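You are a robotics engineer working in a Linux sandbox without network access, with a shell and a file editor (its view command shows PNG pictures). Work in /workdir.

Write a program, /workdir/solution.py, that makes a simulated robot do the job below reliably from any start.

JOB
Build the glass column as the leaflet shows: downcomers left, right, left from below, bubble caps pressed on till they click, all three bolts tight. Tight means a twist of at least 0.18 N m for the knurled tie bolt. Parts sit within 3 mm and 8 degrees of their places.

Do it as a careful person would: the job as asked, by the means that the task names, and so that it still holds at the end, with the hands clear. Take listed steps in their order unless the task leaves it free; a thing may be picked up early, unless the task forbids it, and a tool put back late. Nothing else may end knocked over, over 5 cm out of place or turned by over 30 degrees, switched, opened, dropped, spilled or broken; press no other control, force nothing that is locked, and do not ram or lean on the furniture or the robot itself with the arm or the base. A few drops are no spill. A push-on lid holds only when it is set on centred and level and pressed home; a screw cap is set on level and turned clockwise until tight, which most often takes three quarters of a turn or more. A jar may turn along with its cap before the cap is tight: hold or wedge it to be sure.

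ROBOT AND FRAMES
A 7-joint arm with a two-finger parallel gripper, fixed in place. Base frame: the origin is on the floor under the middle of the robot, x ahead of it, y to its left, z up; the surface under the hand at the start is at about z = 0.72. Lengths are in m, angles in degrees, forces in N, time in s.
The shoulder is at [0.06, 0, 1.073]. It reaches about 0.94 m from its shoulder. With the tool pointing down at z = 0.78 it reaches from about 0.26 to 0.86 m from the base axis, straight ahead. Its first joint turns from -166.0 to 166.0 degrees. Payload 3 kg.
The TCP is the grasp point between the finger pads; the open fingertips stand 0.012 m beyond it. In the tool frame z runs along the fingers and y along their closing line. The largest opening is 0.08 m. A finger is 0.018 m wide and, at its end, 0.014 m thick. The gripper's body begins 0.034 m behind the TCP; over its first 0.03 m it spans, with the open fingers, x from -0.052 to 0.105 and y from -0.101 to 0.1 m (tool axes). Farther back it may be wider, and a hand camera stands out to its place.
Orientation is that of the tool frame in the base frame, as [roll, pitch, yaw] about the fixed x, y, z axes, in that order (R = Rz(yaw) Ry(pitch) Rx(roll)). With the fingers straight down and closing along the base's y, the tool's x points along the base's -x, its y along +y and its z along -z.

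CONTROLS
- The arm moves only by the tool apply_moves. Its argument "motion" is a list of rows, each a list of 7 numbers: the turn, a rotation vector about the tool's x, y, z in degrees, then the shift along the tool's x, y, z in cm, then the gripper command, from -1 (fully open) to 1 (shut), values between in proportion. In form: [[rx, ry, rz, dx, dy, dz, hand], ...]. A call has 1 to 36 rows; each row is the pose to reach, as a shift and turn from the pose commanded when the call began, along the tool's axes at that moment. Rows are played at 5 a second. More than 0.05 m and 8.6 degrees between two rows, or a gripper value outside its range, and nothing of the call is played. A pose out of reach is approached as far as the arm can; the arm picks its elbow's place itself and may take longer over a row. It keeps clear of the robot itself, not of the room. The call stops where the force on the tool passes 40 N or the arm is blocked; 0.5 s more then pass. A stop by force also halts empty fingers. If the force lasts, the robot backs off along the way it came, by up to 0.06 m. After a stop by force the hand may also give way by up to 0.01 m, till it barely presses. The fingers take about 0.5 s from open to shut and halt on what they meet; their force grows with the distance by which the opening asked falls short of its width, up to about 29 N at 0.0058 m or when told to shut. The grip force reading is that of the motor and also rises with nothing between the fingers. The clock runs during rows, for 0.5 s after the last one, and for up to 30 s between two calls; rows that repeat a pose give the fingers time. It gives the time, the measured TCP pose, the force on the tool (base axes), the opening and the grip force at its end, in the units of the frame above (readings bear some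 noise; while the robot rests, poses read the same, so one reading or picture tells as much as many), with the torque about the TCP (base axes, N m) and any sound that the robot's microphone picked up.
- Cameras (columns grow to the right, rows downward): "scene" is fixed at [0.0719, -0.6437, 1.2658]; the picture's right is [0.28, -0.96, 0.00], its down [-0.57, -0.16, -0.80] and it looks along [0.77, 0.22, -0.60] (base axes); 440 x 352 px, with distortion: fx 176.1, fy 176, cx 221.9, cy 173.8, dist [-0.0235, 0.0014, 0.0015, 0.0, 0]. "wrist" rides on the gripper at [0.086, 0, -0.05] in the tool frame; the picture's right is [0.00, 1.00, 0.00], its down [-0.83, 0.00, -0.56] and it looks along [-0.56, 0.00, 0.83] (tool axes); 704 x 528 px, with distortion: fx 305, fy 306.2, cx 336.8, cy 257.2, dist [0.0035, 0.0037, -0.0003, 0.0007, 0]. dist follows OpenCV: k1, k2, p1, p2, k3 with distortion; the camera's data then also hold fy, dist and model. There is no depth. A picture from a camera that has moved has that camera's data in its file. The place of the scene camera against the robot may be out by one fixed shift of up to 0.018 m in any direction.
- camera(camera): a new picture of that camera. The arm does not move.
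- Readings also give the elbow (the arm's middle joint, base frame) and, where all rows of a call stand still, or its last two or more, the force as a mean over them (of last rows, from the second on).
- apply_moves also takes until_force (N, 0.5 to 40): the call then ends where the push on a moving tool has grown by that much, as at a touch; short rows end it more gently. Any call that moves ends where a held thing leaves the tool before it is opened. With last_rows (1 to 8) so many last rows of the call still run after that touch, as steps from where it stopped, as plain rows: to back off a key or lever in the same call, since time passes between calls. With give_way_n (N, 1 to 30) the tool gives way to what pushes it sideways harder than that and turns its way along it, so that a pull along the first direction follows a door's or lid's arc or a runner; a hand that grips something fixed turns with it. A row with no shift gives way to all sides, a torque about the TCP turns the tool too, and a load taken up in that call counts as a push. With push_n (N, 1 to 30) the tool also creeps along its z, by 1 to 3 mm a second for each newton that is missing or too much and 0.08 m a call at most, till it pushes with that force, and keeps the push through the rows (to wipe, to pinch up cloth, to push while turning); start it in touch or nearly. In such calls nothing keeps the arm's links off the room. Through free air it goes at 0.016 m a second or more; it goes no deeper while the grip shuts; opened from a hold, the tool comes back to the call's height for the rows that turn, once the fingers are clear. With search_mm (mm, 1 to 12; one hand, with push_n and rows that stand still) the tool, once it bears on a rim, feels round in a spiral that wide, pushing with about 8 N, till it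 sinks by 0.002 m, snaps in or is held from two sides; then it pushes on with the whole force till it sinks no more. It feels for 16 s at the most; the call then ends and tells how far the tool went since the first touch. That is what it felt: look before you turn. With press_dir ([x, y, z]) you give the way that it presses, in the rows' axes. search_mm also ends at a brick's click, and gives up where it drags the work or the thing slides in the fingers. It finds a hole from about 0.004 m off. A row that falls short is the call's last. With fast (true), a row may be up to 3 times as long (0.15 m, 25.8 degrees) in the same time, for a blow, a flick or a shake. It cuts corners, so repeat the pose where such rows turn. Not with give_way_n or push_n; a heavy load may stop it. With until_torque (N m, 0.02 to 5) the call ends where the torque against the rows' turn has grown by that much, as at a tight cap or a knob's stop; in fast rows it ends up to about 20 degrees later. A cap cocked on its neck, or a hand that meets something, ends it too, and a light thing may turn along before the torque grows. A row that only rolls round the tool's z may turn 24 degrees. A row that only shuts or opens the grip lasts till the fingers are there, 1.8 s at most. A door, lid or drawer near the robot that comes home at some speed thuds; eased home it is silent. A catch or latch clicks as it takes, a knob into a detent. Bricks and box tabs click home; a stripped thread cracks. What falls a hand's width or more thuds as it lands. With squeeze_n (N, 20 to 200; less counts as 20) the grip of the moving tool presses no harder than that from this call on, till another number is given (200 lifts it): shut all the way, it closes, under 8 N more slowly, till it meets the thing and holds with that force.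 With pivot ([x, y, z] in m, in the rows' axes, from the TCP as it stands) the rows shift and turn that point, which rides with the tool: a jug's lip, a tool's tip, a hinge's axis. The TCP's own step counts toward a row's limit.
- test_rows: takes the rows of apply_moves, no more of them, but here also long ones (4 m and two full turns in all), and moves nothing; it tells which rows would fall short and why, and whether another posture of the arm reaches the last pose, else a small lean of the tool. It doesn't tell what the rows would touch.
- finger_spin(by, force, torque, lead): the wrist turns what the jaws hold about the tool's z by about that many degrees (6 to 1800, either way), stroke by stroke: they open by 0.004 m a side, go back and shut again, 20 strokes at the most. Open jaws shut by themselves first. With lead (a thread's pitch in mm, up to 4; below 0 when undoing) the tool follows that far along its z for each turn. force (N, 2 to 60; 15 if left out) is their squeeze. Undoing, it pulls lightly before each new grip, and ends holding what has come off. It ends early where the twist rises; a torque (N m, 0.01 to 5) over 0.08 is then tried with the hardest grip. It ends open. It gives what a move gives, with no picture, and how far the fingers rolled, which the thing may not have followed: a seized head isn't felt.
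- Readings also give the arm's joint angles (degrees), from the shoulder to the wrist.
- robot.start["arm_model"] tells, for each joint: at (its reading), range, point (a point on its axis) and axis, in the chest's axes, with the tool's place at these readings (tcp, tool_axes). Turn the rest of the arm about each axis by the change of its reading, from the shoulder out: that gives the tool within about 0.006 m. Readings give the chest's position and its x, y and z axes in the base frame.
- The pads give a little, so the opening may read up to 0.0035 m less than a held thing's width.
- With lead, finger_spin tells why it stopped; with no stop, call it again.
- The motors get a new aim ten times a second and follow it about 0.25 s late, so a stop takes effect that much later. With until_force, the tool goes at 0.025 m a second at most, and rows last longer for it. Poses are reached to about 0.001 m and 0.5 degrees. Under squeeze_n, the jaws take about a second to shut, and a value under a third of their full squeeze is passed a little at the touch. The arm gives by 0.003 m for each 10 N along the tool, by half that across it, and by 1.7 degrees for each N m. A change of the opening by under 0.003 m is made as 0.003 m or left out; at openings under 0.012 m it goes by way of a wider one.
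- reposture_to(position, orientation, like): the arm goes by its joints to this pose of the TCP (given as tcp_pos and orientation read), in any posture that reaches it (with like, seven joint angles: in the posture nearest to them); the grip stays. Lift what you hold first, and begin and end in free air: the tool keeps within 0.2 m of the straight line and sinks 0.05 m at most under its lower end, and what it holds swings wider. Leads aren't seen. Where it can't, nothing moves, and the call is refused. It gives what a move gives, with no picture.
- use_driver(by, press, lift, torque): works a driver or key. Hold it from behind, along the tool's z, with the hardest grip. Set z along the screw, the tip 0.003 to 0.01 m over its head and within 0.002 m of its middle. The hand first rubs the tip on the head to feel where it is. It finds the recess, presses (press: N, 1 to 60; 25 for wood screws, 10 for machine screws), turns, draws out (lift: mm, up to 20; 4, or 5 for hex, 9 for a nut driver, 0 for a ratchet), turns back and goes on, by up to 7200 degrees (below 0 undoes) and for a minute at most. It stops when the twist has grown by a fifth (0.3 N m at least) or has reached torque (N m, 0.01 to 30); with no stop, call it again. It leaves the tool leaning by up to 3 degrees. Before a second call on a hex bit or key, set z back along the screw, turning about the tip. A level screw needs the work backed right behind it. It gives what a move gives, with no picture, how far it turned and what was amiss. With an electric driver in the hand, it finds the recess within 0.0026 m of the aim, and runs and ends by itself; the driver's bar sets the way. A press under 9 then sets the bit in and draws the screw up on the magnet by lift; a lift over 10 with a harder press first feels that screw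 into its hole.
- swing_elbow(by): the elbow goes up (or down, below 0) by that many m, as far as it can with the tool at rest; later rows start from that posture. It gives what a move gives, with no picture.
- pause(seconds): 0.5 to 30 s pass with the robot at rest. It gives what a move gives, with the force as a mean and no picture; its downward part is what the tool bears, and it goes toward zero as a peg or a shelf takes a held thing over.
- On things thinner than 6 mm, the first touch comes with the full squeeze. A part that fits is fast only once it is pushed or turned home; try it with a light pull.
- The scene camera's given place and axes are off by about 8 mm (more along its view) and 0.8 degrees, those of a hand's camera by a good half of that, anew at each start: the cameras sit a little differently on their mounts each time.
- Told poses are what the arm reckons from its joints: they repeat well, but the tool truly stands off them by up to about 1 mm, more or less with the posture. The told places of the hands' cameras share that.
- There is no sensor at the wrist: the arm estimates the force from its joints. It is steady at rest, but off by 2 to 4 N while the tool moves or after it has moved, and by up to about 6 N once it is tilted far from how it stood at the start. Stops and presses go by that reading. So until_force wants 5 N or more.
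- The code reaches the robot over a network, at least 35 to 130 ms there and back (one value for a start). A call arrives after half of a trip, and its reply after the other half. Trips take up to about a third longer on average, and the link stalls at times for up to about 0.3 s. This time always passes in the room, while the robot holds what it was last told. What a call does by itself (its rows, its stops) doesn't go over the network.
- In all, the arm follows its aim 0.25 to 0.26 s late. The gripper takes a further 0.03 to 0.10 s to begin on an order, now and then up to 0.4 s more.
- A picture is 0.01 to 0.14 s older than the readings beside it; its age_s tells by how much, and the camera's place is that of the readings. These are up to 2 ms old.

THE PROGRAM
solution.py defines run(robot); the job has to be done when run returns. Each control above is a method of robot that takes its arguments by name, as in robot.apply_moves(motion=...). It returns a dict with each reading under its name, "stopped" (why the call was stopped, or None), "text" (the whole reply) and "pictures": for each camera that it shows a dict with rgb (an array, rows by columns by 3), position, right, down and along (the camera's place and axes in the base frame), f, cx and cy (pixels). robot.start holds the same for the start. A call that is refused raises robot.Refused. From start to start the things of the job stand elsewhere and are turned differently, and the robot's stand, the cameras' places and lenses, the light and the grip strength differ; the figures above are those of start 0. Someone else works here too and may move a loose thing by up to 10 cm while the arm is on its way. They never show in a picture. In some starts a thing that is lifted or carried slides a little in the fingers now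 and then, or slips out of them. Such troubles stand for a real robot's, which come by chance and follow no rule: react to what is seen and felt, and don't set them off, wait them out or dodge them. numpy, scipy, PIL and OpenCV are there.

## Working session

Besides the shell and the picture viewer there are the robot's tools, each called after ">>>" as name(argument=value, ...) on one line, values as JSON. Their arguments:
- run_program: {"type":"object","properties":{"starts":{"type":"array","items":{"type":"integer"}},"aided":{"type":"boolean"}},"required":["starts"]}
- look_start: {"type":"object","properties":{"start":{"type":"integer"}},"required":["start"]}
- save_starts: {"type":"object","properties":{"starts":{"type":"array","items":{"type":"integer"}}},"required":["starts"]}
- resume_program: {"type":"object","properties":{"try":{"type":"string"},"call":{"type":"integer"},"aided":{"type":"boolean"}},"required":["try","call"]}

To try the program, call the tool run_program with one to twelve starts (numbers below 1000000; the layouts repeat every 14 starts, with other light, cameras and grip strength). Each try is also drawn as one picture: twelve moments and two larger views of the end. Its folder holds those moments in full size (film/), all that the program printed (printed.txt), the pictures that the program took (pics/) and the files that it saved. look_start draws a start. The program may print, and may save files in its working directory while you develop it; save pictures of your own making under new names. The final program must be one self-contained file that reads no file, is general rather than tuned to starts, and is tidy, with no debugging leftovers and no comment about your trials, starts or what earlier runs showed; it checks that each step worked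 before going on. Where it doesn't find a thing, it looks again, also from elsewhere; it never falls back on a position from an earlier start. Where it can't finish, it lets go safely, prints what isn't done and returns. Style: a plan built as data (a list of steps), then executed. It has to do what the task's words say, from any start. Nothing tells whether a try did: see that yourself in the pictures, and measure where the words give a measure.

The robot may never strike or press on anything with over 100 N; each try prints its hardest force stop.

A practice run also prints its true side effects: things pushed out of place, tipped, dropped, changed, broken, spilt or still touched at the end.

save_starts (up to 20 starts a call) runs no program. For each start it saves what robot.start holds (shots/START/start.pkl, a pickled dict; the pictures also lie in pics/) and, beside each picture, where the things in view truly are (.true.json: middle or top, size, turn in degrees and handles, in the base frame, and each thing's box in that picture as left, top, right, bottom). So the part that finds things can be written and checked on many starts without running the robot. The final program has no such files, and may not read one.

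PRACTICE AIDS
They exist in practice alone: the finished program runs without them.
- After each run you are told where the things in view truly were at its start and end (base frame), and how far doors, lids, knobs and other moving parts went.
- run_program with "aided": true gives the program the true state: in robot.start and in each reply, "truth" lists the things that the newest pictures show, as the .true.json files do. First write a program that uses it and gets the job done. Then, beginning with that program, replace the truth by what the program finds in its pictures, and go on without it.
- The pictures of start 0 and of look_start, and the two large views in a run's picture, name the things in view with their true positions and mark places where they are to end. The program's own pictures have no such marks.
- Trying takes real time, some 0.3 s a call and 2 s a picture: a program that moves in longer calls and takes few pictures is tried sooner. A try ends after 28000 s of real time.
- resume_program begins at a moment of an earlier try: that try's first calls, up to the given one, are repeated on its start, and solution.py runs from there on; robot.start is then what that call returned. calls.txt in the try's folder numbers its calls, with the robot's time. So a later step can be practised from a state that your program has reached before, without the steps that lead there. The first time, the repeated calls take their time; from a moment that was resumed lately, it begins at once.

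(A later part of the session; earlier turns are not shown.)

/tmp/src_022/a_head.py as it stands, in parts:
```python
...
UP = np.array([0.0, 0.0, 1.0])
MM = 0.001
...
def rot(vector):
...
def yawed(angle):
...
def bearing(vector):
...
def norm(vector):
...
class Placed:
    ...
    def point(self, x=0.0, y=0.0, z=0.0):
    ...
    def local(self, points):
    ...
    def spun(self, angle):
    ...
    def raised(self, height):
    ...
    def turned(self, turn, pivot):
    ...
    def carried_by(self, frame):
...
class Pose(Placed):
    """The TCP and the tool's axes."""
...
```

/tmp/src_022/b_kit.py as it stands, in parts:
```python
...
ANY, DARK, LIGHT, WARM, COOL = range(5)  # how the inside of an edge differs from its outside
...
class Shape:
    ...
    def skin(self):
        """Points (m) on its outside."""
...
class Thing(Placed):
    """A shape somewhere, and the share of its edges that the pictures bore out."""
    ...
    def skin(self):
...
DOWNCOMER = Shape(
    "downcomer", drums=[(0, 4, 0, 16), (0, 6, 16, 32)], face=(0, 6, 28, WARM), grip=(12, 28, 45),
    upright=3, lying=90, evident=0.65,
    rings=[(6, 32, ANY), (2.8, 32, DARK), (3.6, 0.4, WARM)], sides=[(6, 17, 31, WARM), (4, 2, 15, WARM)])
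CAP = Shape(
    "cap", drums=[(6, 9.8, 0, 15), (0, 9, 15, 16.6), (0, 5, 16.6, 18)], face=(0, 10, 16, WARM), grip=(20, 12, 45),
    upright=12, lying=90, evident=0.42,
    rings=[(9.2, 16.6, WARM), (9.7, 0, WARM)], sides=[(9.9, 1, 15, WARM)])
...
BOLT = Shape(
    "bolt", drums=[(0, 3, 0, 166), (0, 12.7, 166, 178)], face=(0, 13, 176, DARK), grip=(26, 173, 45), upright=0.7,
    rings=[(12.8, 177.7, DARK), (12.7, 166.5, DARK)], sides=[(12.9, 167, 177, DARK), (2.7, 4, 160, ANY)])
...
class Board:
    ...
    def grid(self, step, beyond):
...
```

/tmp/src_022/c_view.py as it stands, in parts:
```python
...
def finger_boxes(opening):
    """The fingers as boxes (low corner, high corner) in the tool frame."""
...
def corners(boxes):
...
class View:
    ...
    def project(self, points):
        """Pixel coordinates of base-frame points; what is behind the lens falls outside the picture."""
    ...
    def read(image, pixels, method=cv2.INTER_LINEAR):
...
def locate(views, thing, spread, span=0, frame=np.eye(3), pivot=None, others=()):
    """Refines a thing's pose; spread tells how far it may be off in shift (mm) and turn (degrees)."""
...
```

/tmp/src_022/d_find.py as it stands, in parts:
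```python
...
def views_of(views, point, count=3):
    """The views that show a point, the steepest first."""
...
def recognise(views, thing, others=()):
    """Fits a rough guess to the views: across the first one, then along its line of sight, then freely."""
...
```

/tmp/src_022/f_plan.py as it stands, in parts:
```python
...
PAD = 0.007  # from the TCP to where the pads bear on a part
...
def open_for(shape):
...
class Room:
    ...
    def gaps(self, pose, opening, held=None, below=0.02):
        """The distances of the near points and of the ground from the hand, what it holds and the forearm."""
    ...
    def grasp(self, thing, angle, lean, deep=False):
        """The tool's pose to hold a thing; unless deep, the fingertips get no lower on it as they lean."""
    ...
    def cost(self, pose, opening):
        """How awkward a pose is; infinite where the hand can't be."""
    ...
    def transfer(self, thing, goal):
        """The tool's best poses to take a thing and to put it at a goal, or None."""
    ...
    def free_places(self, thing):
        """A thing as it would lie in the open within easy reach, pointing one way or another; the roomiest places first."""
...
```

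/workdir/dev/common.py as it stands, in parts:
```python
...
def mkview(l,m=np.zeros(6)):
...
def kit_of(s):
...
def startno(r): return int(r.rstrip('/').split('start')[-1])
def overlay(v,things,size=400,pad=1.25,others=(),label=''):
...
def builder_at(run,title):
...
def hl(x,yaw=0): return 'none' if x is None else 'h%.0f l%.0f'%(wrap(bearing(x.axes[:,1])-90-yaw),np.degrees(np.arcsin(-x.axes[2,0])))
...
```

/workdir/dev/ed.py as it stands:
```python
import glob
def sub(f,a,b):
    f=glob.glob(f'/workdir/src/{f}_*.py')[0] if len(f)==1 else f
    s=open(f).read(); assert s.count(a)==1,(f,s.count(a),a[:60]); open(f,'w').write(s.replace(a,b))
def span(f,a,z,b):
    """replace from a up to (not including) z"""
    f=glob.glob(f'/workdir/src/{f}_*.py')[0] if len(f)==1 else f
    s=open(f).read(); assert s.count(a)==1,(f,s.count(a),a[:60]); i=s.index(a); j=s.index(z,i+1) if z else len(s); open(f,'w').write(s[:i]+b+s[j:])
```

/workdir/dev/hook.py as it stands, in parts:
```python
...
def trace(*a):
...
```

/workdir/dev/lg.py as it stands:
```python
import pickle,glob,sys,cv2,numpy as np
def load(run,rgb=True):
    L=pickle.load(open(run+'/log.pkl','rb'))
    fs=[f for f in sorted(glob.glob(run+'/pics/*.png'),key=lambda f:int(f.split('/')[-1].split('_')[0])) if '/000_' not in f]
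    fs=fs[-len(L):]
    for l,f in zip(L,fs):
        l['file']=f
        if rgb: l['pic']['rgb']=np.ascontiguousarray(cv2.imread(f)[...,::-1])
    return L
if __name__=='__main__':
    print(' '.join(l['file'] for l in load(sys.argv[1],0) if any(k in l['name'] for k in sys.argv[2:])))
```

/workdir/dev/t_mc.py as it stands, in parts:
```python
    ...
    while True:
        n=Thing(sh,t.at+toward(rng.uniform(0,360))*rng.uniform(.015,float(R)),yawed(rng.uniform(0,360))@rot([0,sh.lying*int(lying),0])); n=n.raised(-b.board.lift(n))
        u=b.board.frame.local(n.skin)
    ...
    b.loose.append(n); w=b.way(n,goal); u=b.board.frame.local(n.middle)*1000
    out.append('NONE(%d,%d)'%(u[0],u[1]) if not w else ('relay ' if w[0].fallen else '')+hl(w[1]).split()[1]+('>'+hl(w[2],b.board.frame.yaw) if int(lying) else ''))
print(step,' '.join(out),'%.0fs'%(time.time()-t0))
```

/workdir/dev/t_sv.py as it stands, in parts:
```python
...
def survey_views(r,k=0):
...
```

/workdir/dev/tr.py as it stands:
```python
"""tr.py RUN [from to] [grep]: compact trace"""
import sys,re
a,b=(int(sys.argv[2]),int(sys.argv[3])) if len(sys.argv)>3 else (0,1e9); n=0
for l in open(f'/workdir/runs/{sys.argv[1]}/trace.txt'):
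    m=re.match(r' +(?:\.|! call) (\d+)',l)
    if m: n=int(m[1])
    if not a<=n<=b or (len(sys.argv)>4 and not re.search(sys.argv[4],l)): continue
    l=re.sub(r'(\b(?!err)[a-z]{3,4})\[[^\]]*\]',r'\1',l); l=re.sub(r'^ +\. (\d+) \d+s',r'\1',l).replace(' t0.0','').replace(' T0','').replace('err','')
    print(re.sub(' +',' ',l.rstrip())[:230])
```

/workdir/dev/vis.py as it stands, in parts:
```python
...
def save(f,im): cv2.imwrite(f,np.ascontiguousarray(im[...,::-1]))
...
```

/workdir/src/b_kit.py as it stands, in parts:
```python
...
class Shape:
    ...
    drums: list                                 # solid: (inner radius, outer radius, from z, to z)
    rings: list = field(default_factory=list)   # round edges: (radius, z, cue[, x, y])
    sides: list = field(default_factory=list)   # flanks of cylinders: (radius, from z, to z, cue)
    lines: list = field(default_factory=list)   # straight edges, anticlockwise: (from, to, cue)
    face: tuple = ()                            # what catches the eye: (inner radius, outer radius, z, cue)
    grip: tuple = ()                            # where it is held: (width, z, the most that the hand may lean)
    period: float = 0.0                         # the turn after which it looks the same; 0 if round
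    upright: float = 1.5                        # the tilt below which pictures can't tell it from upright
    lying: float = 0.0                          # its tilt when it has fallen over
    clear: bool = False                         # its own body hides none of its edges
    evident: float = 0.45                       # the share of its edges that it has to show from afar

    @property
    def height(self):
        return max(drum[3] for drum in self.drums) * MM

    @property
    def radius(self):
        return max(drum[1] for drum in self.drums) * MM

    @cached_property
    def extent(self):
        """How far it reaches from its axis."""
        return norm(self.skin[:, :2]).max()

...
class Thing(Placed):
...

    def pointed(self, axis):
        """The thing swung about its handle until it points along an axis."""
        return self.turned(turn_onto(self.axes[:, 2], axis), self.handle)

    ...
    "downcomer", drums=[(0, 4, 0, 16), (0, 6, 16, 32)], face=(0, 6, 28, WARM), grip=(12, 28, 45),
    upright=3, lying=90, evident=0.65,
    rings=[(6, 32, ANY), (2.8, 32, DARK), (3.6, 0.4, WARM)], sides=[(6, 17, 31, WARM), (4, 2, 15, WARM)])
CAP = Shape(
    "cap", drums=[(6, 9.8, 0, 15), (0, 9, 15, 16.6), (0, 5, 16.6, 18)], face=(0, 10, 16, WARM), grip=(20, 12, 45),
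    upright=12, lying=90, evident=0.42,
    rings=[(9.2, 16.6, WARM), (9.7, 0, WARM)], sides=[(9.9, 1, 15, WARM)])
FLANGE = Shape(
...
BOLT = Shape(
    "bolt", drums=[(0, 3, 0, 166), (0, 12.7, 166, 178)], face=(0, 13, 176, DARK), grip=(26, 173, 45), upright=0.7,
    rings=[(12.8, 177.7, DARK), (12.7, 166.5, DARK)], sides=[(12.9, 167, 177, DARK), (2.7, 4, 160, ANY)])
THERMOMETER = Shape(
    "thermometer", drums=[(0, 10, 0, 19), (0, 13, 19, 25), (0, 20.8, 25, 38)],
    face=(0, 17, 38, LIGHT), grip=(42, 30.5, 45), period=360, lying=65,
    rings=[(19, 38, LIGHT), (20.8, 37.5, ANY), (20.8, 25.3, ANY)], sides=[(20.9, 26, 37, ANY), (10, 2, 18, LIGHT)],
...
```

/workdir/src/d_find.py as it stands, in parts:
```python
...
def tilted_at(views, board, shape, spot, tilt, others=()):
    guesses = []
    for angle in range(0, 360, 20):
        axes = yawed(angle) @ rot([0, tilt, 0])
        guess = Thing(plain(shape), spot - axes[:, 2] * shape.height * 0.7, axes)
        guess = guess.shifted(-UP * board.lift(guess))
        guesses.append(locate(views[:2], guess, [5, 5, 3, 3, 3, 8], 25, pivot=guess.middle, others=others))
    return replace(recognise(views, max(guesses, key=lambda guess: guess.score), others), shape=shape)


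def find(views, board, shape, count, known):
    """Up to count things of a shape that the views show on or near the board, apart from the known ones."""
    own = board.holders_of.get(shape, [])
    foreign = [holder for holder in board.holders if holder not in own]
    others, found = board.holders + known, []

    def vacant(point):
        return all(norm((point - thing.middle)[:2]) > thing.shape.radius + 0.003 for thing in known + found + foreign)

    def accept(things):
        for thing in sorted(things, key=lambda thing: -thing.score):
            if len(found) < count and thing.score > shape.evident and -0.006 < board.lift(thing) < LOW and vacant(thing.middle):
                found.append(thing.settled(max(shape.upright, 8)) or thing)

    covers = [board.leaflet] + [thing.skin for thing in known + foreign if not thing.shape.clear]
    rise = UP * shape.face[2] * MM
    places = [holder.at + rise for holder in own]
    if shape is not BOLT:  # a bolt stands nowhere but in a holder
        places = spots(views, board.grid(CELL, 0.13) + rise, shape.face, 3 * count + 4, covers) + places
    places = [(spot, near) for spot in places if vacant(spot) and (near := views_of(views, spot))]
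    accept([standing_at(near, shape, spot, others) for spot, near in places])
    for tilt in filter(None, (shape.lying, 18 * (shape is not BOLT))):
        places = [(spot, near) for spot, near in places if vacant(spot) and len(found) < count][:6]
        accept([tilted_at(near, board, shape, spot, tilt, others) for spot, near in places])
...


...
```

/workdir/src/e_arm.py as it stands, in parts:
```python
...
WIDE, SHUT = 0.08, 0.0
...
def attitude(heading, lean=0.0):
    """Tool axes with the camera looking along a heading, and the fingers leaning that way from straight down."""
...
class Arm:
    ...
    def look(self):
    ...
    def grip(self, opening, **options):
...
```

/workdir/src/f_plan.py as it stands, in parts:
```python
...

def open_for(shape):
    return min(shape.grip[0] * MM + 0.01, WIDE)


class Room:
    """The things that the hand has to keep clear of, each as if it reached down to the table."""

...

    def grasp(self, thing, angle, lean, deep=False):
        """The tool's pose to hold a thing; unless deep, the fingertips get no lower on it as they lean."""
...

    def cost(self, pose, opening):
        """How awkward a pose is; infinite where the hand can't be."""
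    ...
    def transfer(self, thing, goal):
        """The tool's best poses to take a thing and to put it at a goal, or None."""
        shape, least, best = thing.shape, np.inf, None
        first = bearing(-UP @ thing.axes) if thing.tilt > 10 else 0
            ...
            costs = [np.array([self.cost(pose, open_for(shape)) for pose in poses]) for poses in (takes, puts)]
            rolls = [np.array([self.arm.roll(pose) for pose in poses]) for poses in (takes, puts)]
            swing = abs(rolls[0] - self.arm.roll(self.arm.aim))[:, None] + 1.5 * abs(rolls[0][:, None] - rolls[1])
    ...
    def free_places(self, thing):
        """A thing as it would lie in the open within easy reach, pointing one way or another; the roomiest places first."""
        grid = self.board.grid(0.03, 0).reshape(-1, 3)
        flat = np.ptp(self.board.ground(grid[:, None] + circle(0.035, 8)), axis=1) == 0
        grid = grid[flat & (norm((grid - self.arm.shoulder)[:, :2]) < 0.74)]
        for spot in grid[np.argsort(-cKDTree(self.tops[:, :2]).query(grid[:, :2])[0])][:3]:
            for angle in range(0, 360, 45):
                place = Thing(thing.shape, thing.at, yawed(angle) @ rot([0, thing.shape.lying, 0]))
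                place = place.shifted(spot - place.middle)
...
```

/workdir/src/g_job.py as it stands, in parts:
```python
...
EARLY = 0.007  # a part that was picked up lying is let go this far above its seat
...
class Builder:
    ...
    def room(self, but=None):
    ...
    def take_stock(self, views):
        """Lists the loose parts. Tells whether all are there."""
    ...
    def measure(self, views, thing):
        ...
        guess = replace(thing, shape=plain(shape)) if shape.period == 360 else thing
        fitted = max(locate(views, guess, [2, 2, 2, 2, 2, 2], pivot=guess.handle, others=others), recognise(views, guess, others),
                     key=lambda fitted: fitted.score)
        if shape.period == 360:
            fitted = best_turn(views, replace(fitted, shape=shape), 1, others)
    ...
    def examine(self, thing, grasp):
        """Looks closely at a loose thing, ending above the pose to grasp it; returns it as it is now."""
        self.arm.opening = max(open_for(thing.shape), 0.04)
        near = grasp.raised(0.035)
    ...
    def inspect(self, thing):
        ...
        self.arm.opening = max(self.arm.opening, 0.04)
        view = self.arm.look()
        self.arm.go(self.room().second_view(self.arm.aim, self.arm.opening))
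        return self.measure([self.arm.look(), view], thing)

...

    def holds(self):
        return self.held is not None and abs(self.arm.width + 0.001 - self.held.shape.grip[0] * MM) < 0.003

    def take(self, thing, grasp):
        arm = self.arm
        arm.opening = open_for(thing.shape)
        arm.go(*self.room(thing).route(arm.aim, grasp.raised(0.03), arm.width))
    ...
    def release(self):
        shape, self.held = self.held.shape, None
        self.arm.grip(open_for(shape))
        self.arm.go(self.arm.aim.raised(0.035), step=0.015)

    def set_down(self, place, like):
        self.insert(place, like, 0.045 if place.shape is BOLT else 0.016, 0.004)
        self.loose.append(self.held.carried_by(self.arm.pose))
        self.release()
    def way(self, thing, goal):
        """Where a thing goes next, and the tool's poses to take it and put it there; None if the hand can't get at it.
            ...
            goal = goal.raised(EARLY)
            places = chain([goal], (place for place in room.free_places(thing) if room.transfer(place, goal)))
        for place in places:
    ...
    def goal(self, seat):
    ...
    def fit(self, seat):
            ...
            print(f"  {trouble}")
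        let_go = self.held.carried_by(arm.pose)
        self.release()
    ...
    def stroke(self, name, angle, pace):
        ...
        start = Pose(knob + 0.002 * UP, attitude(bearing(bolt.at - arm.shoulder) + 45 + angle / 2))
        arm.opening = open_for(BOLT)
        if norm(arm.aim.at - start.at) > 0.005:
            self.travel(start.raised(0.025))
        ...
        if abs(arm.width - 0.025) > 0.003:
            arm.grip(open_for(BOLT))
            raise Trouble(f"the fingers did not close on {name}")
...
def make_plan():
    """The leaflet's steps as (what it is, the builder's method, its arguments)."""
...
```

```bash
cd /workdir/dev; cat > t_ly.py <<'E'
from t_sv import *
def state(run,step,ks):
    b=builder_at(run,step); V=[]
    for k in ks: V+=survey_views(run,k)[0]
    b.take_stock(V); return b,V
E
python - <<'E'
from t_ly import *
ims=[]
for r in (73,76):
    b,V=state(f'023_start{r}','fit downcomer 3',(-2,-1))
    d=[t for t in b.loose if t.shape is DOWNCOMER][0]
    print(r,b.board.frame.local(d.at)*1000,b.board.frame.local(d.top)*1000,d.score,d.tilt)
    for t in b.loose: print('   ',t.shape.name,b.board.frame.local(t.at)*1000)
    for v in views_of(V,d.middle,3): ims.append(overlay(v,[d],330,3))
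    pickle.dump(([ (t.shape.name,t.at,t.axes,t.score) for t in b.loose]),open(f'/tmp/ly{r}.pkl','wb'))
save('/tmp/o.png',grid(ims,3))
E
```

```text
73 [ -27.91 -187.84    6.47] [ -54.89 -170.64    6.47] 0.6561085972850679 89.99999999999984
    flange [  -3.88 -345.03    7.29]
    bolt [ 130.77 -329.99    0.85]
    bolt [ 130.85 -245.38    0.82]
    bolt [ 130.91 -159.61   -0.04]
    glass [148.97 385.2    0.19]
    thermometer [  69.83 -224.63    0.3 ]
    downcomer [ -27.91 -187.84    6.47]
    cap [  15.94 -259.91   -1.59]
76 [ -85.97 -261.82    4.39] [ -61.98 -240.64    4.39] 0.764367816091954 90.00000000000007
    flange [  -3.98 -344.6     7.22]
    bolt [ 130.93 -244.83    0.23]
    bolt [ 130.82 -329.57    0.58]
    bolt [ 130.86 -159.53    0.4 ]
    glass [ -0.31 386.91  -0.7 ]
    thermometer [147.78 -83.63   0.77]
    downcomer [ -85.97 -261.82    4.39]
    cap [  -0.3  -249.91   -1.57]
```

View /tmp/o.png

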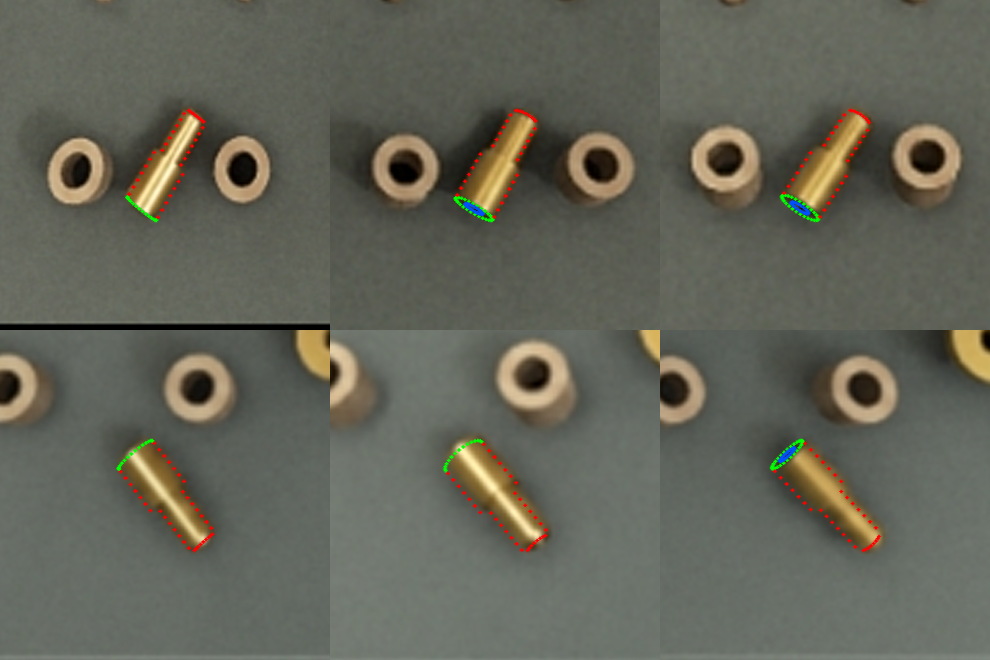

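```bash
cd /workdir/dev; python tr.py 023_start71 0 9999 'examined cap|DROP|does not' | cut -c1-150 | head -20; python - <<'E'
from t_ly import *
L=load('../runs/023_start71',0)
import re
s=open('/workdir/runs/023_start71/trace.txt').read()
ns=[int(x) for x in re.findall(r'\. (\d+) \d+s examined cap',s)]
print(ns)
ims=[]
for n in ns[1:4]:
    i=[k for k,l in enumerate(L) if l['n']==n][0]
    for l in L[i-1:i+1]:
        l['pic']['rgb']=np.ascontiguousarray(cv2.imread(l['file'])[...,::-1]); v=mkview(l,l['mount'])
        q=min([q for q in L[i]['truth'] if 'cap' in q['name']],key=lambda q:norm(np.array(q['centre'])-L[i]['o']['tcp_pos']))
        c=v.project(np.array(q['centre'])+l['off']); h=55; sc=300/2/h
        im=cv2.warpAffine(v.picture['rgb'],np.array([[-sc,0,150+sc*c[0]],[0,-sc,150+sc*c[1]]]),(300,300),flags=cv2.INTER_CUBIC); cv2.putText(im,'%d T%d'%(l['n'],q['tilt']),(3,14),0,.45,(255,0,255)); ims.append(im)
save('/tmp/o.png',grid([ims[k] for k in (0,2,4,1,3,5)],3))
E
```

```text
 DROP glass h32 2mm
162 examined cap s78 [0.8,-0.4,-1.0];
 DROP plate h43 3mm T6
 DROP downc h26 2mm
321 examined cap s70 [0.1,0.2,-0.8];
 DROP cap h45 27mm T145
360 examined cap s61 [-2.4,-0.6,0.0] T145;
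 the cap does not go into its place
416 examined cap s44 [2.5,1.7,-2.0] T159;
 the cap does not go into its place
472 examined cap s62 [-2.0,-0.1,-1.3] T166;
 the cap does not go into its place
526 examined cap s55 [-0.2,1.3,3.0] T180;
 the cap does not go into its place
[162, 321, 360, 416, 472, 526]
```

View /tmp/o.png

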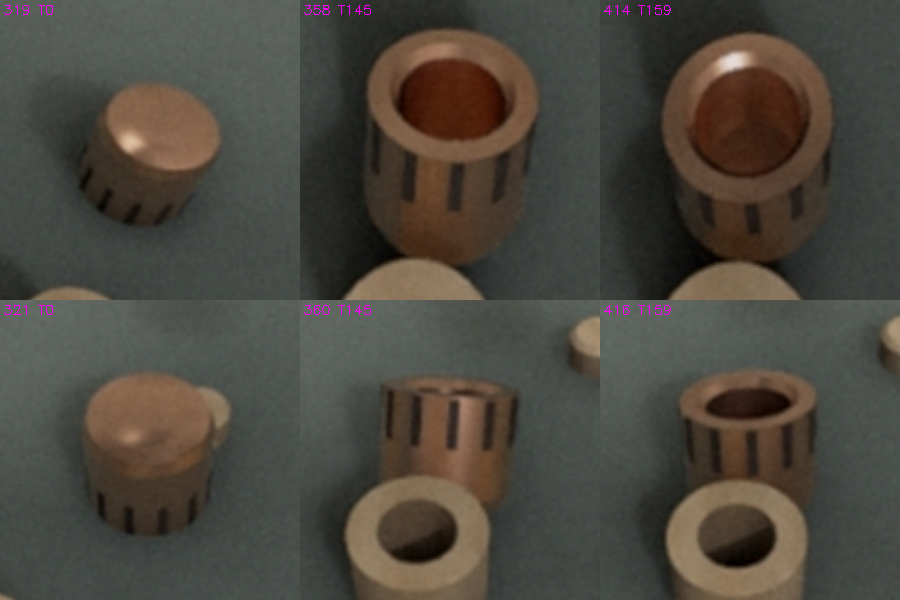

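```bash
cd /workdir/dev; cp -r ../src /tmp/src_023; (python t_mc.py 022_start43 'fit cap 1' CAP 0 .1 60 & python t_mc.py 022_start43 'fit cap 3' CAP 0 .1 60 & python t_mc.py 022_start43 'fit downcomer 3' DOWNCOMER 1 .06 40 & python t_mc.py 022_start43 'fit downcomer 2' DOWNCOMER 0 .1 40; wait); nproc
```

```text
fit downcomer 2 l-0 l-0 l-0 l-0 l-0 l-0 l-0 l-0 l-0 l-0 l-0 l-0 l-0 l-0 l-0 l-0 l-0 l-0 l-0 l-0 l-0 l-0 l-0 l-0 l-0 l-0 l-0 l-0 l-0 l-0 l-0 l-0 l-0 l-0 l-0 l-0 l-0 l-0 l-0 l-0 34s
fit cap 1 l-0 l-0 l-0 NONE(206,-131) l-10 l5 l-0 l-0 l-0 NONE(154,-355) l-15 l-0 NONE(103,-319) l-0 l-0 l-0 l-10 l30 l25 l-0 l10 l-0 NONE(179,-300) l-0 l-5 l-0 NONE(96,-317) l-0 NONE(81,-241) NONE(128,-191) l10 l-0 l-0 NONE(122,-197) NONE(136,-286) l-0 l-0 l-0 l-0 l20 l-0 NONE(91,-324) l-5 NONE(131,-189) l5 l25 l-0 l-20 l15 l-30 l20 l-0 l5 l10 l-0 NONE(188,-247) l-0 l5 NONE(152,-297) l-0 225s
fit cap 3 NONE(139,-299) NONE(178,-272) l5 l10 l25 NONE(174,-304) l25 l10 l35 NONE(158,-271) NONE(164,-259) l5 l-0 NONE(150,-218) NONE(107,-317) NONE(108,-266) NONE(158,-354) l25 l15 NONE(114,-218) NONE(127,-292) NONE(171,-275) l35 l25 NONE(110,-304) NONE(89,-314) NONE(137,-285) l25 l10 NONE(135,-287) NONE(92,-311) l-0 l10 l20 NONE(179,-300) l30 l20 l5 l-0 l35 NONE(148,-297) NONE(115,-307) l20 NONE(129,-192) l5 l5 l-0 l30 NONE(113,-295) NONE(137,-286) l-0 l5 l-0 l10 NONE(186,-242) l35 NONE(130,-279) l15 NONE(92,-324) NONE(128,-278) 279s
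fit downcomer 3 l-35>h-44 l55 l30>h61 l-60 l-45>h91 l45 relay l-0>h45 l-0 relay l-0>h45 l-0 NONE(-12,-275) relay l-0>h45 l-0 l30>h61 l-60 NONE(-21,-246) relay l-0>h-135 l-0 relay l-0>h-135 l-0 l-30>h-44 l60 relay l-0>h45 l-0 NONE(-28,-232) relay l-0>h45 l-0 relay l-0>h45 l-0 relay l-0>h-135 l-0 l-35>h-44 l55 relay l-5>h45 l-5 relay l-10>h45 l-10 relay l-0>h-135 l-0 relay l-0>h-135 l-0 relay l-0>h45 l-0 l30>h61 l-60 NONE(9,-284) NONE(-43,-287) l-45>h91 l45 NONE(-15,-251) relay l-0>h-135 l-0 NONE(-40,-235) l-30>h-59 l60 relay l-0>h45 l-0 NONE(-55,-233) l-45>h91 l45 NONE(-7,-273) l30>h61 l-60 relay l-0>h-135 l-0 l30>h61 l-60 relay l-0>h-135 l-0 NONE(-27,-269) 519s
2
```

```bash
cd /workdir/dev; cat moved.py; python moved.py 2>/dev/null | tail -20 | cut -c1-200; python - <<'E'
from common import *
b=builder_at('022_start43','fit cap 3'); seat=[a[0] for t,m,a in make_plan() if t=='fit cap 3'][0]; goal=b.goal(seat)
b.loose=[t for t in b.loose if t.shape is not CAP]; room=b.room()
print([(t.shape.name,(b.board.frame.local(t.at)*1000).round()[:2].tolist()) for t in b.loose])
def feas(t): return [l for l in range(-60,61,5) if min(room.cost(room.grasp(t,a,l),open_for(CAP)) for a in range(0,360,5))<np.inf]
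print('goal',feas(goal))
for p in [(139,-299),(107,-317),(108,-266),(114,-218),(127,-292),(110,-304),(89,-314),(92,-311),(115,-307),(129,-192),(113,-295),(92,-324),(178,-272),(158,-354),(81,-241)]:
    print(p,feas(Thing(CAP,b.board.frame.point(p[0]*MM,p[1]*MM))))
E
```

```text
"""moved.py RUN...: changes of true poses between pictures, for things not near the hand"""
import sys,pickle,numpy as np
for r in sys.argv[1:]:
    L=pickle.load(open(f'/workdir/runs/{r}/log.pkl','rb')); seen=[]
    print(r)
    for l in L:
        for t in l['truth']:
            c=np.array(t['centre'])
            if not any(s[0]==t['name'] and np.linalg.norm(s[1]-c)<.004 for s in seen):
                seen.append((t['name'],c))
                if l['n']>32 and c[2]<.762 and np.linalg.norm(c-l['o']['tcp_pos'])>.025: print('  ',l['n'],l['name'],t['name'],t['centre'],t['tilt'])
[('flange', [-3.0, -345.0]), ('bolt', [131.0, -330.0]), ('bolt', [132.0, -159.0]), ('bolt', [132.0, -245.0]), ('glass', [12.0, 417.0]), ('thermometer', [174.0, -67.0])]
goal [-60, -55, -50, -45, -40, -35, -30, -25, -20, -15, -10, -5, 0, 5, 10, 15, 20, 25, 30, 35, 40, 45, 50, 55, 60]
(139, -299) []
(107, -317) []
(108, -266) []
(114, -218) []
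(127, -292) []
(110, -304) []
(89, -314) []
(92, -311) []
(115, -307) []
(129, -192) []
(113, -295) []
(92, -324) []
(178, -272) []
(158, -354) []
(81, -241) [20]
```

```bash
cd /workdir/dev; python - <<'E'
from common import *
import re
for r in sorted(glob.glob('../runs/0*_start*')):
    if r.split('/')[-1][:3] in('020','021','023') or not os.path.exists(r+'/log.pkl'): continue
    try: L=pickle.load(open(r+'/log.pkl','rb'))
    except Exception: continue
    if not L or 'n' not in L[0]: continue
    k,y=kit_of(startno(r)); seen=[]; out=[]
    for l in L:
        for t in l['truth']:
            c=np.array(t['centre'])
            if not any(s[0]==t['name'] and norm(s[1]-c)<.012 for s in seen):
                d=min([norm(s[1]-c) for s in seen if s[0]==t['name']]+[9])
                seen.append((t['name'],c))
                u=(c-k)@yawed(y)*1000
                if l['n']>32 and (c[2]<.762 or 'bolt' in t['name'] and c[2]<.825) and norm(c-l['o']['tcp_pos'])>.025 and norm(u[:2])>60 and d<.11: out.append('%d %s %s T%d d%.0f'%(l['n'],t['name'].split()[-1][:5],u.round().astype(int).tolist(),t['tilt'],d*1000))
    if out: print(r[8:],'; '.join(out)[:200])
for s in range(14):
    k,y=kit_of(s); T=[]
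    for f in glob.glob(f'../shots/{s}/**/*.true.json',recursive=True):
        j=json.load(open(f)); j=j if isinstance(j,list) else j.get('things',j)
        T+=[tuple(((np.array(t['centre'])-k)@yawed(y)*1000).round().astype(int)[:2].tolist()) for t in j if 'cap' in t['name']]
    print(s,sorted(set(T)))
E
```

```text
013_start0 61 glass [-62, 358, 17] T0 d67; 283 cap [-141, -7, -3] T0 d14
013_start9 47 therm [-161, -21, 7] T0 d13
014_start9 48 therm [-160, -21, 7] T0 d16
015_start12 307 bolt [130, -245, 89] T0 d85
019_start29 174 cap [-140, 1, -3] T0 d17
019_start33 38 glass [-5, 300, 17] T0 d51
019_start36 103 cap [57, -115, 9] T0 d50
019_start37 94 plate [136, 155, 18] T0 d16; 94 glass [132, 254, 17] T0 d17; 94 glass [13, 394, 17] T0 d16; 94 plate [-44, 156, 18] T0 d15; 94 flang [12, -359, 25] T0 d15; 94 therm [180, -25, 19] T0 d16; 94 cap [2
022_start49 195 glass [-33, 331, 17] T0 d55; 197 glass [-51, 295, 17] T0 d40; 290 plate [158, 192, 18] T16 d36
022_start53 663 therm [-147, -182, 4] T65 d12
022_start57 37 glass [85, 321, 17] T0 d65
022_start67 37 glass [27, 306, 17] T0 d55; 39 glass [13, 347, 17] T0 d43
0 [(15, -205), (53, -132), (84, -300)]
1 [(0, -204), (98, -287), (109, -121)]
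2 [(15, -260), (15, -205), (15, -150)]
3 [(-11, -143), (15, -260), (15, -205)]
4 [(15, -260), (15, -205), (67, -121)]
5 [(-13, -202), (15, -260), (76, -118)]
6 [(-1, -250), (15, -205), (73, -124)]
7 [(-14, -165), (15, -260), (15, -205)]
8 [(-9, -247), (10, -134), (15, -205)]
9 [(15, -260), (15, -205), (15, -150)]
10 [(15, -260), (15, -205), (107, -117)]
11 [(-3, -125), (15, -260), (15, -205)]
12 [(-17, -116), (15, -205), (32, -259)]
13 [(4, -138), (15, -260), (15, -205)]
```

```bash
cd /workdir/dev; python - <<'E'
from ed import *
sub('b','''    def pointed(self, axis):''','''    @property
    def flipped(self):
        return self.turned(rot(180 * self.axes[:, 0]), self.middle)

    def pointed(self, axis):''')
sub('b','rings=[(9.2, 16.6, WARM), (9.7, 0, WARM)], sides','rings=[(9.2, 16.6, WARM), (9.7, 0, WARM), (6.1, 0.6, DARK)], sides')
sub('b','drums=[(6, 9.8, 0, 15), (0, 9, 15, 16.6)','drums=[(6.1, 9.8, 0, 15), (0, 9, 15, 16.6)')
span('f','def open_for(shape):','class Room:','''def grip_width(thing, pose):
    """How wide a thing is between the fingers: across its handle, or from end to end."""
    return thing.shape.height if abs(thing.axes[:, 2] @ pose.axes[:, 1]) > 0.7 else thing.shape.grip[0] * MM


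def open_for(thing, pose):
    return min(grip_width(thing, pose) + 0.01, WIDE)


''')
span('f','    def grasp(self','    def cost(self','''    def grasp(self, thing, angle, lean, deep):
        """The tool's pose to hold a thing; unless deep, the fingertips get no lower on it as they lean."""
        if lean is ENDWISE:
            axes, spot = thing.axes @ attitude(angle, 90) @ yawed(90 if angle % 10 else -90), thing.middle
        else:
            dip = 0.005 * (np.cos(np.radians(lean)) - 1) + 0.009 * abs(np.sin(np.radians(lean)))
            axes, spot = thing.axes @ attitude(angle, lean), thing.point(z=thing.shape.grip[1] * MM + (0 if deep else dip))
        pose = Pose(spot - PAD * axes[:, 2], axes)
        tips = pose.at + corners(finger_boxes(open_for(thing, pose))).reshape(-1, 3) @ axes.T
        ground = max(self.board.ground(thing.top), thing.skin[:, 2].min())
        return pose.raised(np.clip(ground + 0.0015 - tips[:, 2].min(), 0, 0.006))

''')
E
python - <<'E'
from common import *
import re
# flipped hypothesis on every close pair of views of a cap
for r in sorted(glob.glob('../runs/02[23]_start*'))[::2]+['../runs/023_start71']:
    L=load(r,0); s=open(r+'/trace.txt').read(); b=builder_at(r[8:],'find the parts'); out=[]
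    for n,at in re.findall(r'\. (\d+) \d+s examined cap(\[.*?\])',s):
        i=[k for k,l in enumerate(L) if l['n']==int(n)][0]; V=[]
        for l in L[i-1:i+1]:
            l['pic']['rgb']=np.ascontiguousarray(cv2.imread(l['file'])[...,::-1]); V.append(mkview(l,l['mount']))
        t=Thing(CAP,np.array(eval(at))*MM); q=min([q for q in L[i]['truth'] if 'cap' in q['name']],key=lambda q:norm(np.array(q['centre'])-t.middle))
        a=recognise(V,t,b.board.holders); f=recognise(V,t.flipped,b.board.holders)
        out.append('T%d %d/%d(t%d)'%(q['tilt'],a.score*100,f.score*100,f.tilt))
    print(r[-7:],' '.join(out))
E
```

```text
start40 T0 79/60(t175) T0 80/66(t175) T0 75/62(t174)
start43 T0 61/50(t177) T0 67/54(t174) T0 51/40(t178)
start49 T0 73/63(t176) T0 83/70(t175) T0 86/74(t175)
start53 T0 76/60(t176) T0 80/67(t175) T0 81/70(t175)
start57 T0 60/51(t178) T0 84/70(t175) T0 56/41(t179)
start65 T0 80/65(t175) T0 83/64(t175) T0 81/64(t176)
start70 T0 33/28(t174) T0 63/48(t175) T0 62/52(t175) T0 74/57(t175) T0 73/55(t175) T0 76/70(t174)
start73 T0 73/57(t175) T0 82/73(t175) T19 70/57(t171) T0 80/70(t175)
start76 T0 83/68(t174) T0 80/68(t174) T0 86/64(t175)
start79 T0 83/67(t176) T0 84/68(t176) T0 86/73(t175)
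start71 T0 78/67(t172) T0 75/63(t175) T145 60/48(t175) T159 47/74(t172) T166 63/76(t177) T180 65/74(t175)
```

```bash
cd /workdir/dev; python - <<'E'
from ed import *
span('f','    def grasp(self','    def cost(self','''    def grasp(self, thing, angle, lean, twist, deep):
        """The tool's pose to hold a thing by its handle, or with a twist by its two ends.

        Unless deep, the fingertips get no lower on it as they lean.
        """
        dip = 0.005 * (np.cos(np.radians(lean)) - 1) + 0.009 * abs(np.sin(np.radians(lean)))
        axes = thing.axes @ attitude(angle, lean) @ yawed(twist)
        spot = thing.middle if twist else thing.handle + thing.axes[:, 2] * (0 if deep else dip)
        pose = Pose(spot - PAD * axes[:, 2], axes)
        tips = pose.at + corners(finger_boxes(open_for(thing, pose))).reshape(-1, 3) @ axes.T
        ground = max(self.board.ground(thing.top), thing.skin[:, 2].min())
        return pose.raised(np.clip(ground + 0.0015 - tips[:, 2].min(), 0, 0.006))

''')
span('f','''        shape, least, best = thing.shape, np.inf, None''','            rolls = [','''        if thing.flipped.tilt < 40:
            return self.transfer(thing.flipped, goal.flipped) if goal.fallen else None
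        shape, least, best = thing.shape, np.inf, None
        first = bearing(-UP @ thing.axes) if thing.tilt > 10 else 0
        period = 1 if thing.fallen or not shape.period else shape.period
        most = 90 if thing.fallen else shape.grip[2]
        styles = [(abs(abs(lean) - goal.tilt) / 8, lean, 0) for lean in range(-most, most + 1, 5)]
        if goal.fallen:
            goal = goal.spun(bearing(-UP @ goal.axes) - first)
            styles += [(1, 90, twist) for twist in (-90, 90) if thing.fallen and shape.lying == 90]
        for step, (penalty, lean, twist) in product((15, 5), sorted(styles)):
            if penalty > least or (step == 5 and (least < 7 or thing.fallen)):
                continue
            angles = np.arange(0, 360, step)
            takes, puts = ([self.grasp(place, first + angle, lean, twist, thing.fallen) for angle in angles] for place in (thing, goal))
            costs = [np.array([self.cost(pose, open_for(thing, takes[0])) for pose in poses]) for poses in (takes, puts)]
''')
sub('d','for tilt in filter(None, (shape.lying, 18 * (shape is not BOLT))):','for tilt in shape.tilts:')
sub('b','''    lying: float = 0.0                          # its tilt when it has fallen over
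''','''    tilts: tuple = (18,)                        # how it may lie, flat on the ground first, or lean
''')
sub('b','upright=3, lying=90,','upright=3, tilts=(90, 18),')
sub('b','upright=12, lying=90,','upright=12, tilts=(90, 18, 150),')
sub('b','period=360, lying=65,','period=360, tilts=(65, 18, 90),')
sub('b','''face=(0, 13, 176, DARK), grip=(26, 173, 45), upright=0.7,
''','''face=(0, 13, 176, DARK), grip=(26, 173, 45),
    upright=0.7, tilts=(),
''')
sub('f','thing.shape.lying, 0]','thing.shape.tilts[0], 0]')
sub('f','shape.lying == 90','shape.tilts[0] == 90')
sub('g','''        fitted = max(locate(views, guess, [2, 2, 2, 2, 2, 2], pivot=guess.handle, others=others), recognise(views, guess, others),
                     key=lambda fitted: fitted.score)
''','''        fits = [locate(views, guess, [2, 2, 2, 2, 2, 2], pivot=guess.handle, others=others), recognise(views, guess, others)]
        if shape is CAP:
            fits.append(recognise(views, fits[-1].flipped, others))
        fitted = max(fits, key=lambda fitted: fitted.score)
''')
sub('g','max(open_for(thing.shape), 0.04)','max(open_for(thing, grasp), 0.04)')
sub('g','''    def holds(self):
        return self.held is not None and abs(self.arm.width + 0.001 - self.held.shape.grip[0] * MM) < 0.003
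''','''    def in_hand(self):
        return self.held.carried_by(self.arm.pose)

    def holds(self):
        return self.held is not None and abs(self.arm.width + 0.001 - grip_width(self.in_hand(), self.arm.pose)) < 0.003
''')
sub('g','arm.opening = open_for(thing.shape)','arm.opening = open_for(thing, grasp)')
sub('g','''        view = self.arm.look()
        thing = self.held.carried_by(view.pose)
''','''        view, thing = self.arm.look(), self.in_hand()
''')
sub('g','''        shape, self.held = self.held.shape, None
        self.arm.grip(open_for(shape))
''','''        thing, self.held = self.in_hand(), None
        self.arm.grip(open_for(thing, self.arm.pose))
''')
sub('g','self.loose.append(self.held.carried_by(self.arm.pose))','self.loose.append(self.in_hand())')
sub('g','let_go = self.held.carried_by(arm.pose)','let_go = self.in_hand()')
sub('g','''        arm.opening = open_for(BOLT)
''','''        arm.opening = opening = open_for(bolt, start)
''')
s=open('../src/g_job.py').read().replace('arm.grip(open_for(BOLT))','arm.grip(opening)'); open('../src/g_job.py','w').write(s)
sub('t_mc.py','sh.lying*int(lying)','[0,sh.tilts[0],180][int(lying)]')
sub('t_mc.py',"('relay ' if w[0].fallen else '')","(('END ' if abs(n.axes[:,2]@w[1].axes[:,1])>.7 else 'relay ') if w[0].fallen else '')")
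E
grep -n "lying\|open_for" ../src/*.py | cut -c1-150
(python t_mc.py 022_start43 'fit downcomer 3' DOWNCOMER 1 .05 24 & (python t_mc.py 022_start51 'fit cap 2' CAP 2 .05 8; python - <<'E'
from common import *
for r in (73,76):
    b=builder_at(f'023_start{r}','fit downcomer 3'); b.loose=[Thing(globals()[p[0].upper()],*p[1:]) for p in pickle.load(open(f'/tmp/ly{r}.pkl','rb'))]
    d=[t for t in b.loose if t.shape is DOWNCOMER][0]; goal=b.goal([a[0] for t,m,a in make_plan() if t=='fit downcomer 3'][0]); w=b.way(d,goal)
    print(r,w and (b.board.frame.local(w[0].middle),grip_width(d,w[1]),hl(w[1]),hl(w[2]),b.room(d).gaps(w[1],open_for(d,w[1]),below=.001).min()*1000))
E
); wait)
```

```text
../src/f_plan.py:20:def open_for(thing, pose):
../src/f_plan.py:75:        tips = pose.at + corners(finger_boxes(open_for(thing, pose))).reshape(-1, 3) @ axes.T
../src/f_plan.py:107:            costs = [np.array([self.cost(pose, open_for(thing, takes[0])) for pose in poses]) for poses in (takes, puts)]
../src/g_job.py:12:EARLY = 0.007  # a part that was picked up lying is let go this far above its seat
../src/g_job.py:127:        self.arm.opening = max(open_for(thing, grasp), 0.04)
../src/g_job.py:160:        arm.opening = open_for(thing, grasp)
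../src/g_job.py:232:        self.arm.grip(open_for(thing, self.arm.pose))
../src/g_job.py:330:        arm.opening = opening = open_for(bolt, start)
fit downcomer 3 END l15>h-45 l-30 l-45>h91 l45 relay l-0>h45 l-0 END l-15>h-45 l-30 NONE(-19,-273) END l15>h-45 l-30 l30>h61 l-60 END l15>h135 l15 NONE(-54,-287) NONE(-30,-238) relay l-0>h45 l-0 relay l-0>h-135 l-0 l-35>h-44 l55 relay l-0>h45 l-0 relay l-0>h-135 l-0 END l15>h135 l15 relay l-0>h45 l-0 l30>h61 l-60 END l15>h-45 l-30 l-45>h91 l45 NONE(-29,-280) END l-15>h-45 l-30 relay l-0>h-135 l-0 END l15>h135 l15 212s
fit cap 2 NONE(31,-196) NONE(-13,-248) NONE(0,-228) NONE(-13,-192) NONE(2,-184) NONE(-12,-187) NONE(33,-287) NONE(-3,-285) 579s
Still running in the background as job /tmp/bash_jobs.1000/2f537a731edb (pid 5693).
```

```bash
cd /workdir/dev; sleep 20; cat /tmp/bash_jobs.1000/2f537a731edb/stdout | tail -2; timeout 500 python - <<'E'
from common import *
import time
for run,step in (('022_start51','fit cap 2'),('022_start43','fit cap 1'),('022_start43','fit cap 3')):
    b=builder_at(run,step); goal=b.goal([a[0] for t,m,a in make_plan() if t==step][0]).raised(EARLY)
    c=[t for t in b.loose if t.shape is CAP][0]; room=b.room(c); t0=time.time()
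    P=list(room.free_places(c))[:8]
    print(step,b.board.frame.local(P[0].middle),[(int(bool(room.transfer(p,goal))),int(bool(room.transfer(c.flipped,p)))) for p in P],time.time()-t0)
    print([l for l in range(-45,46,5) if min(room.cost(room.grasp(c,a,l,0,0),.03) for a in range(0,360,15))<np.inf])
E
```

```text
73 (array([-0.06,  0.36,  0.01]), 0.032, 'h57 l15', 'h45 l30', np.float64(1.974838631075615))
76 (array([0.09, 0.3 , 0.01]), 0.032, 'h-94 l-15', 'h0 l15', np.float64(1.4999999999999458))
fit cap 2 [0.09 0.3  0.01] [(0, 0), (1, 0), (1, 0), (1, 0), (0, 0), (0, 0), (1, 0), (0, 0)] 38.05211424827576
[-40, -35, -30, -25, -20, -15, -10, -5, 0, 5, 10, 15, 20, 25, 30]
fit cap 1 [0.06 0.24 0.01] [(0, 0), (0, 0), (0, 0), (0, 0), (0, 0), (0, 0), (0, 0), (1, 0)] 37.74490451812744
[-35, -30, 25, 30]
fit cap 3 [-0.06  0.3   0.01] [(0, 0), (1, 0), (1, 0), (0, 0), (1, 0), (1, 0), (0, 0), (1, 0)] 36.54444694519043
[-35, -30, -25, -20, 20, 30]
```

```bash
cd /workdir/dev; python - <<'E'
from ed import *
span('f','''        """A thing as it would lie in the open''','''        grid = self.board.grid(0.03, 0)''','''        """A thing as it would lie in the open within easy reach, pointing one way or another; the roomiest places first.

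        One that is upside down is tipped only so far that it falls on its side.
        """
        tilt = max(thing.shape.tilts[0], thing.tilt - 62)
''')
sub('f','rot([0, thing.shape.tilts[0], 0])','rot([0, tilt, 0])')
E
(timeout 560 python t_mc.py 022_start51 'fit cap 2' CAP 2 .05 10 & timeout 560 python t_mc.py 022_start43 'fit cap 1' CAP 1 .04 14; wait)
```

```text
fit cap 2 NONE(31,-196) NONE(-13,-248) NONE(0,-228) NONE(-13,-192) NONE(2,-184) NONE(-12,-187) NONE(33,-287) NONE(-3,-285) NONE(49,-210) NONE(45,-267) 231s
fit cap 1 relay l-10>h-45 l-10 relay l-0>h-45 l-0 NONE(79,-300) NONE(96,-254) END l-0>h45 l-0 END l-0>h45 l-0 relay l-0>h-45 l-0 relay l10>h135 l10 NONE(105,-310) NONE(99,-143) NONE(17,-230) NONE(91,-278) NONE(123,-130) NONE(85,-315) 311s
```

```bash
cd /workdir/dev; python - <<'E'
from ed import *
sub('g','if room.transfer(place, goal)))','if place.tilt > 100 or room.transfer(place, goal)))')
E
timeout 560 python t_mc.py 022_start51 'fit cap 2' CAP 2 .05 10; cd ..; grep -n "DROP" runs/023_start7[1367]/trace.txt | head -0; for a in "71:fit cap 2" "73:fit downcomer 3" "76:fit downcomer 3" "77:fit the thermometer"; do python build.py dev 023_start${a%%:*} "${a#*:}" | head -1; done; python dev/tr.py 023_start71 321 362 | cut -c1-100;  python dev/tr.py 023_start77 | grep -B3 -A3 "DROP therm" | cut -c1-100
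```

```text
fit cap 2 relay l-45>h45 l17 relay l-35>h45 l27 relay l-40>h45 l22 relay l-35>h45 l27 relay l-40>h45 l22 relay l-35>h45 l27 relay l15>h-83 l-45 relay l25>h-83 l-35 relay l-45>h45 l17 relay l-35>h45 l27 42s
resume at call 317
resume at call 446
resume at call 540
resume at call 1277
321 examined cap s70 [0.1,0.2,-0.8];
321 way 4.54 h0 l0 h90 l-0
326 in hand cap s75 t0.2 [-0.5,0.2,-0.2]; cap s17 t0.2 [-0.5,0.1,-1.7];
 DROP cap h45 27mm T145

fit cap 2
356 foot foot s77; [0.25 0.58 0. ] 0.05
356 survey 11 flan s89 [-0.1,0.8,0.7] y-0/-90; plat s58 [-0.5,0.0,2.1] y90/90; bolt s81 [-0.5,0.3,0.
356 way 5.06 h30 l0 h90 l-0
360 examined cap s61 [-2.4,-0.6,0.0] T145;
360 way 4.33 h15 l0 h90 l-0
1281 examined ther s86 t4.2 [0.3,-0.7,1.5] T6 y-153/-4;
1281 way 1.41 h177 l9 h93 l5
1286 in hand ther s65 t4.2 [0.6,0.0,1.0] T6 y-153/-4; ther s75 t4.2 [0.6,0.1,0.2] T6 y-153/-4;
 DROP therm h62 34mm T91

fit the thermometer
1315 foot foot s78 [-0.2,-0.4,0.5] y-0/-90; [-0.17 -0.37 0. ] -0.29
```

```bash
cd /workdir; cat > dev/doubt.py <<'E'
_res=resumed
def resumed(b,plan):
    p=_res(b,plan); b.in_doubt=True; return p
E
for r in 73 76; do python dev/tr.py 023_start$r | grep -B1 "DROP downc.*T90" | cut -c1-60; done; python build.py dev 023_start71 'fit cap 2' 1; cat dev/doubt.py >> solution.py
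```

```text
195 in hand down s76 t0.1 [0.8,1.5,0.0] T5; down s66 t0.1 [0
 DROP downc h39 15mm T90
369 in hand down s100 [1.1,0.7,0.4]; down s100 [1.0,0.7,0.2]
 DROP downc h26 57mm T90
resume at call 317
1387 lines
```

>>> resume_program(try="023_start71", call=331, aided=true)

```text
start 71: the program ran to its end; ended at 764 s after 119 calls; force stops 0; side effects: none; picture: runs/024_start71/film.png
truly, at the start (base frame, m): sight glass middle [0.769, 0.495, 0.749], turned 77.0 degrees; bubble plate middle [0.77, 0.28, 0.75], turned 90.0 degrees; brass downcomer middle [0.595, -0.04, 0.75], turned -90.0 degrees; sight glass middle [0.765, 0.38, 0.749], turned -90.0 degrees; bubble plate middle [0.68, 0.28, 0.75], turned -90.0 degrees; brass downcomer middle [0.595, -0.095, 0.75], turned -90.0 degrees; sight glass middle [0.654, 0.527, 0.749], turned 134.0 degrees; bubble plate middle [0.59, 0.28, 0.75], turned 90.0 degrees; brass downcomer middle [0.595, -0.15, 0.75], turned -90.0 degrees; sight glass middle [0.64, 0.424, 0.749], turned -154.0 degrees; three-lobed head flange middle [0.648, -0.235, 0.757], turned -90.0 degrees; dial thermometer middle [0.812, 0.043, 0.751], turned -88.0 degrees; bubble cap middle [0.749, -0.011, 0.741], turned -17.0 degrees; bubble cap middle [0.64, -0.094, 0.741], turned -168.0 degrees; bubble cap middle [0.738, -0.177, 0.741], turned -37.0 degrees; knurled tie bolt middle [0.77, -0.05, 0.821], turned -90.0 degrees
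truly, at the end (base frame, m): sight glass middle [0.769, 0.495, 0.749], turned 77.0 degrees; bubble plate middle [0.77, 0.28, 0.75], turned 90.0 degrees; sight glass middle [0.641, 0.111, 0.806], turned -89.0 degrees; bubble plate middle [0.641, 0.111, 0.792], turned 88.0 degrees; brass downcomer middle [0.641, 0.093, 0.826], turned -54.0 degrees; sight glass middle [0.654, 0.527, 0.749], turned 134.0 degrees; bubble plate middle [0.64, 0.111, 0.829], turned -89.0 degrees; sight glass middle [0.64, 0.11, 0.769], turned -169.0 degrees; three-lobed head flange middle [0.648, -0.235, 0.757], turned -90.0 degrees; dial thermometer middle [0.812, 0.043, 0.751], turned -88.0 degrees; bubble cap middle [0.64, 0.111, 0.835], turned 129.0 degrees; knurled tie bolt middle [0.77, -0.05, 0.821], turned -90.0 degrees; knurled tie bolt middle [0.77, -0.22, 0.821], turned -90.0 degrees; column foot middle [0.645, 0.11, 0.744], turned -90.0 degrees; column kit board middle [0.67, 0.11, 0.748], turned -90.0 degrees; column leaflet middle [0.938, 0.399, 0.853], turned -90.0 degrees
 the cap does not go into its place |the column is built
```

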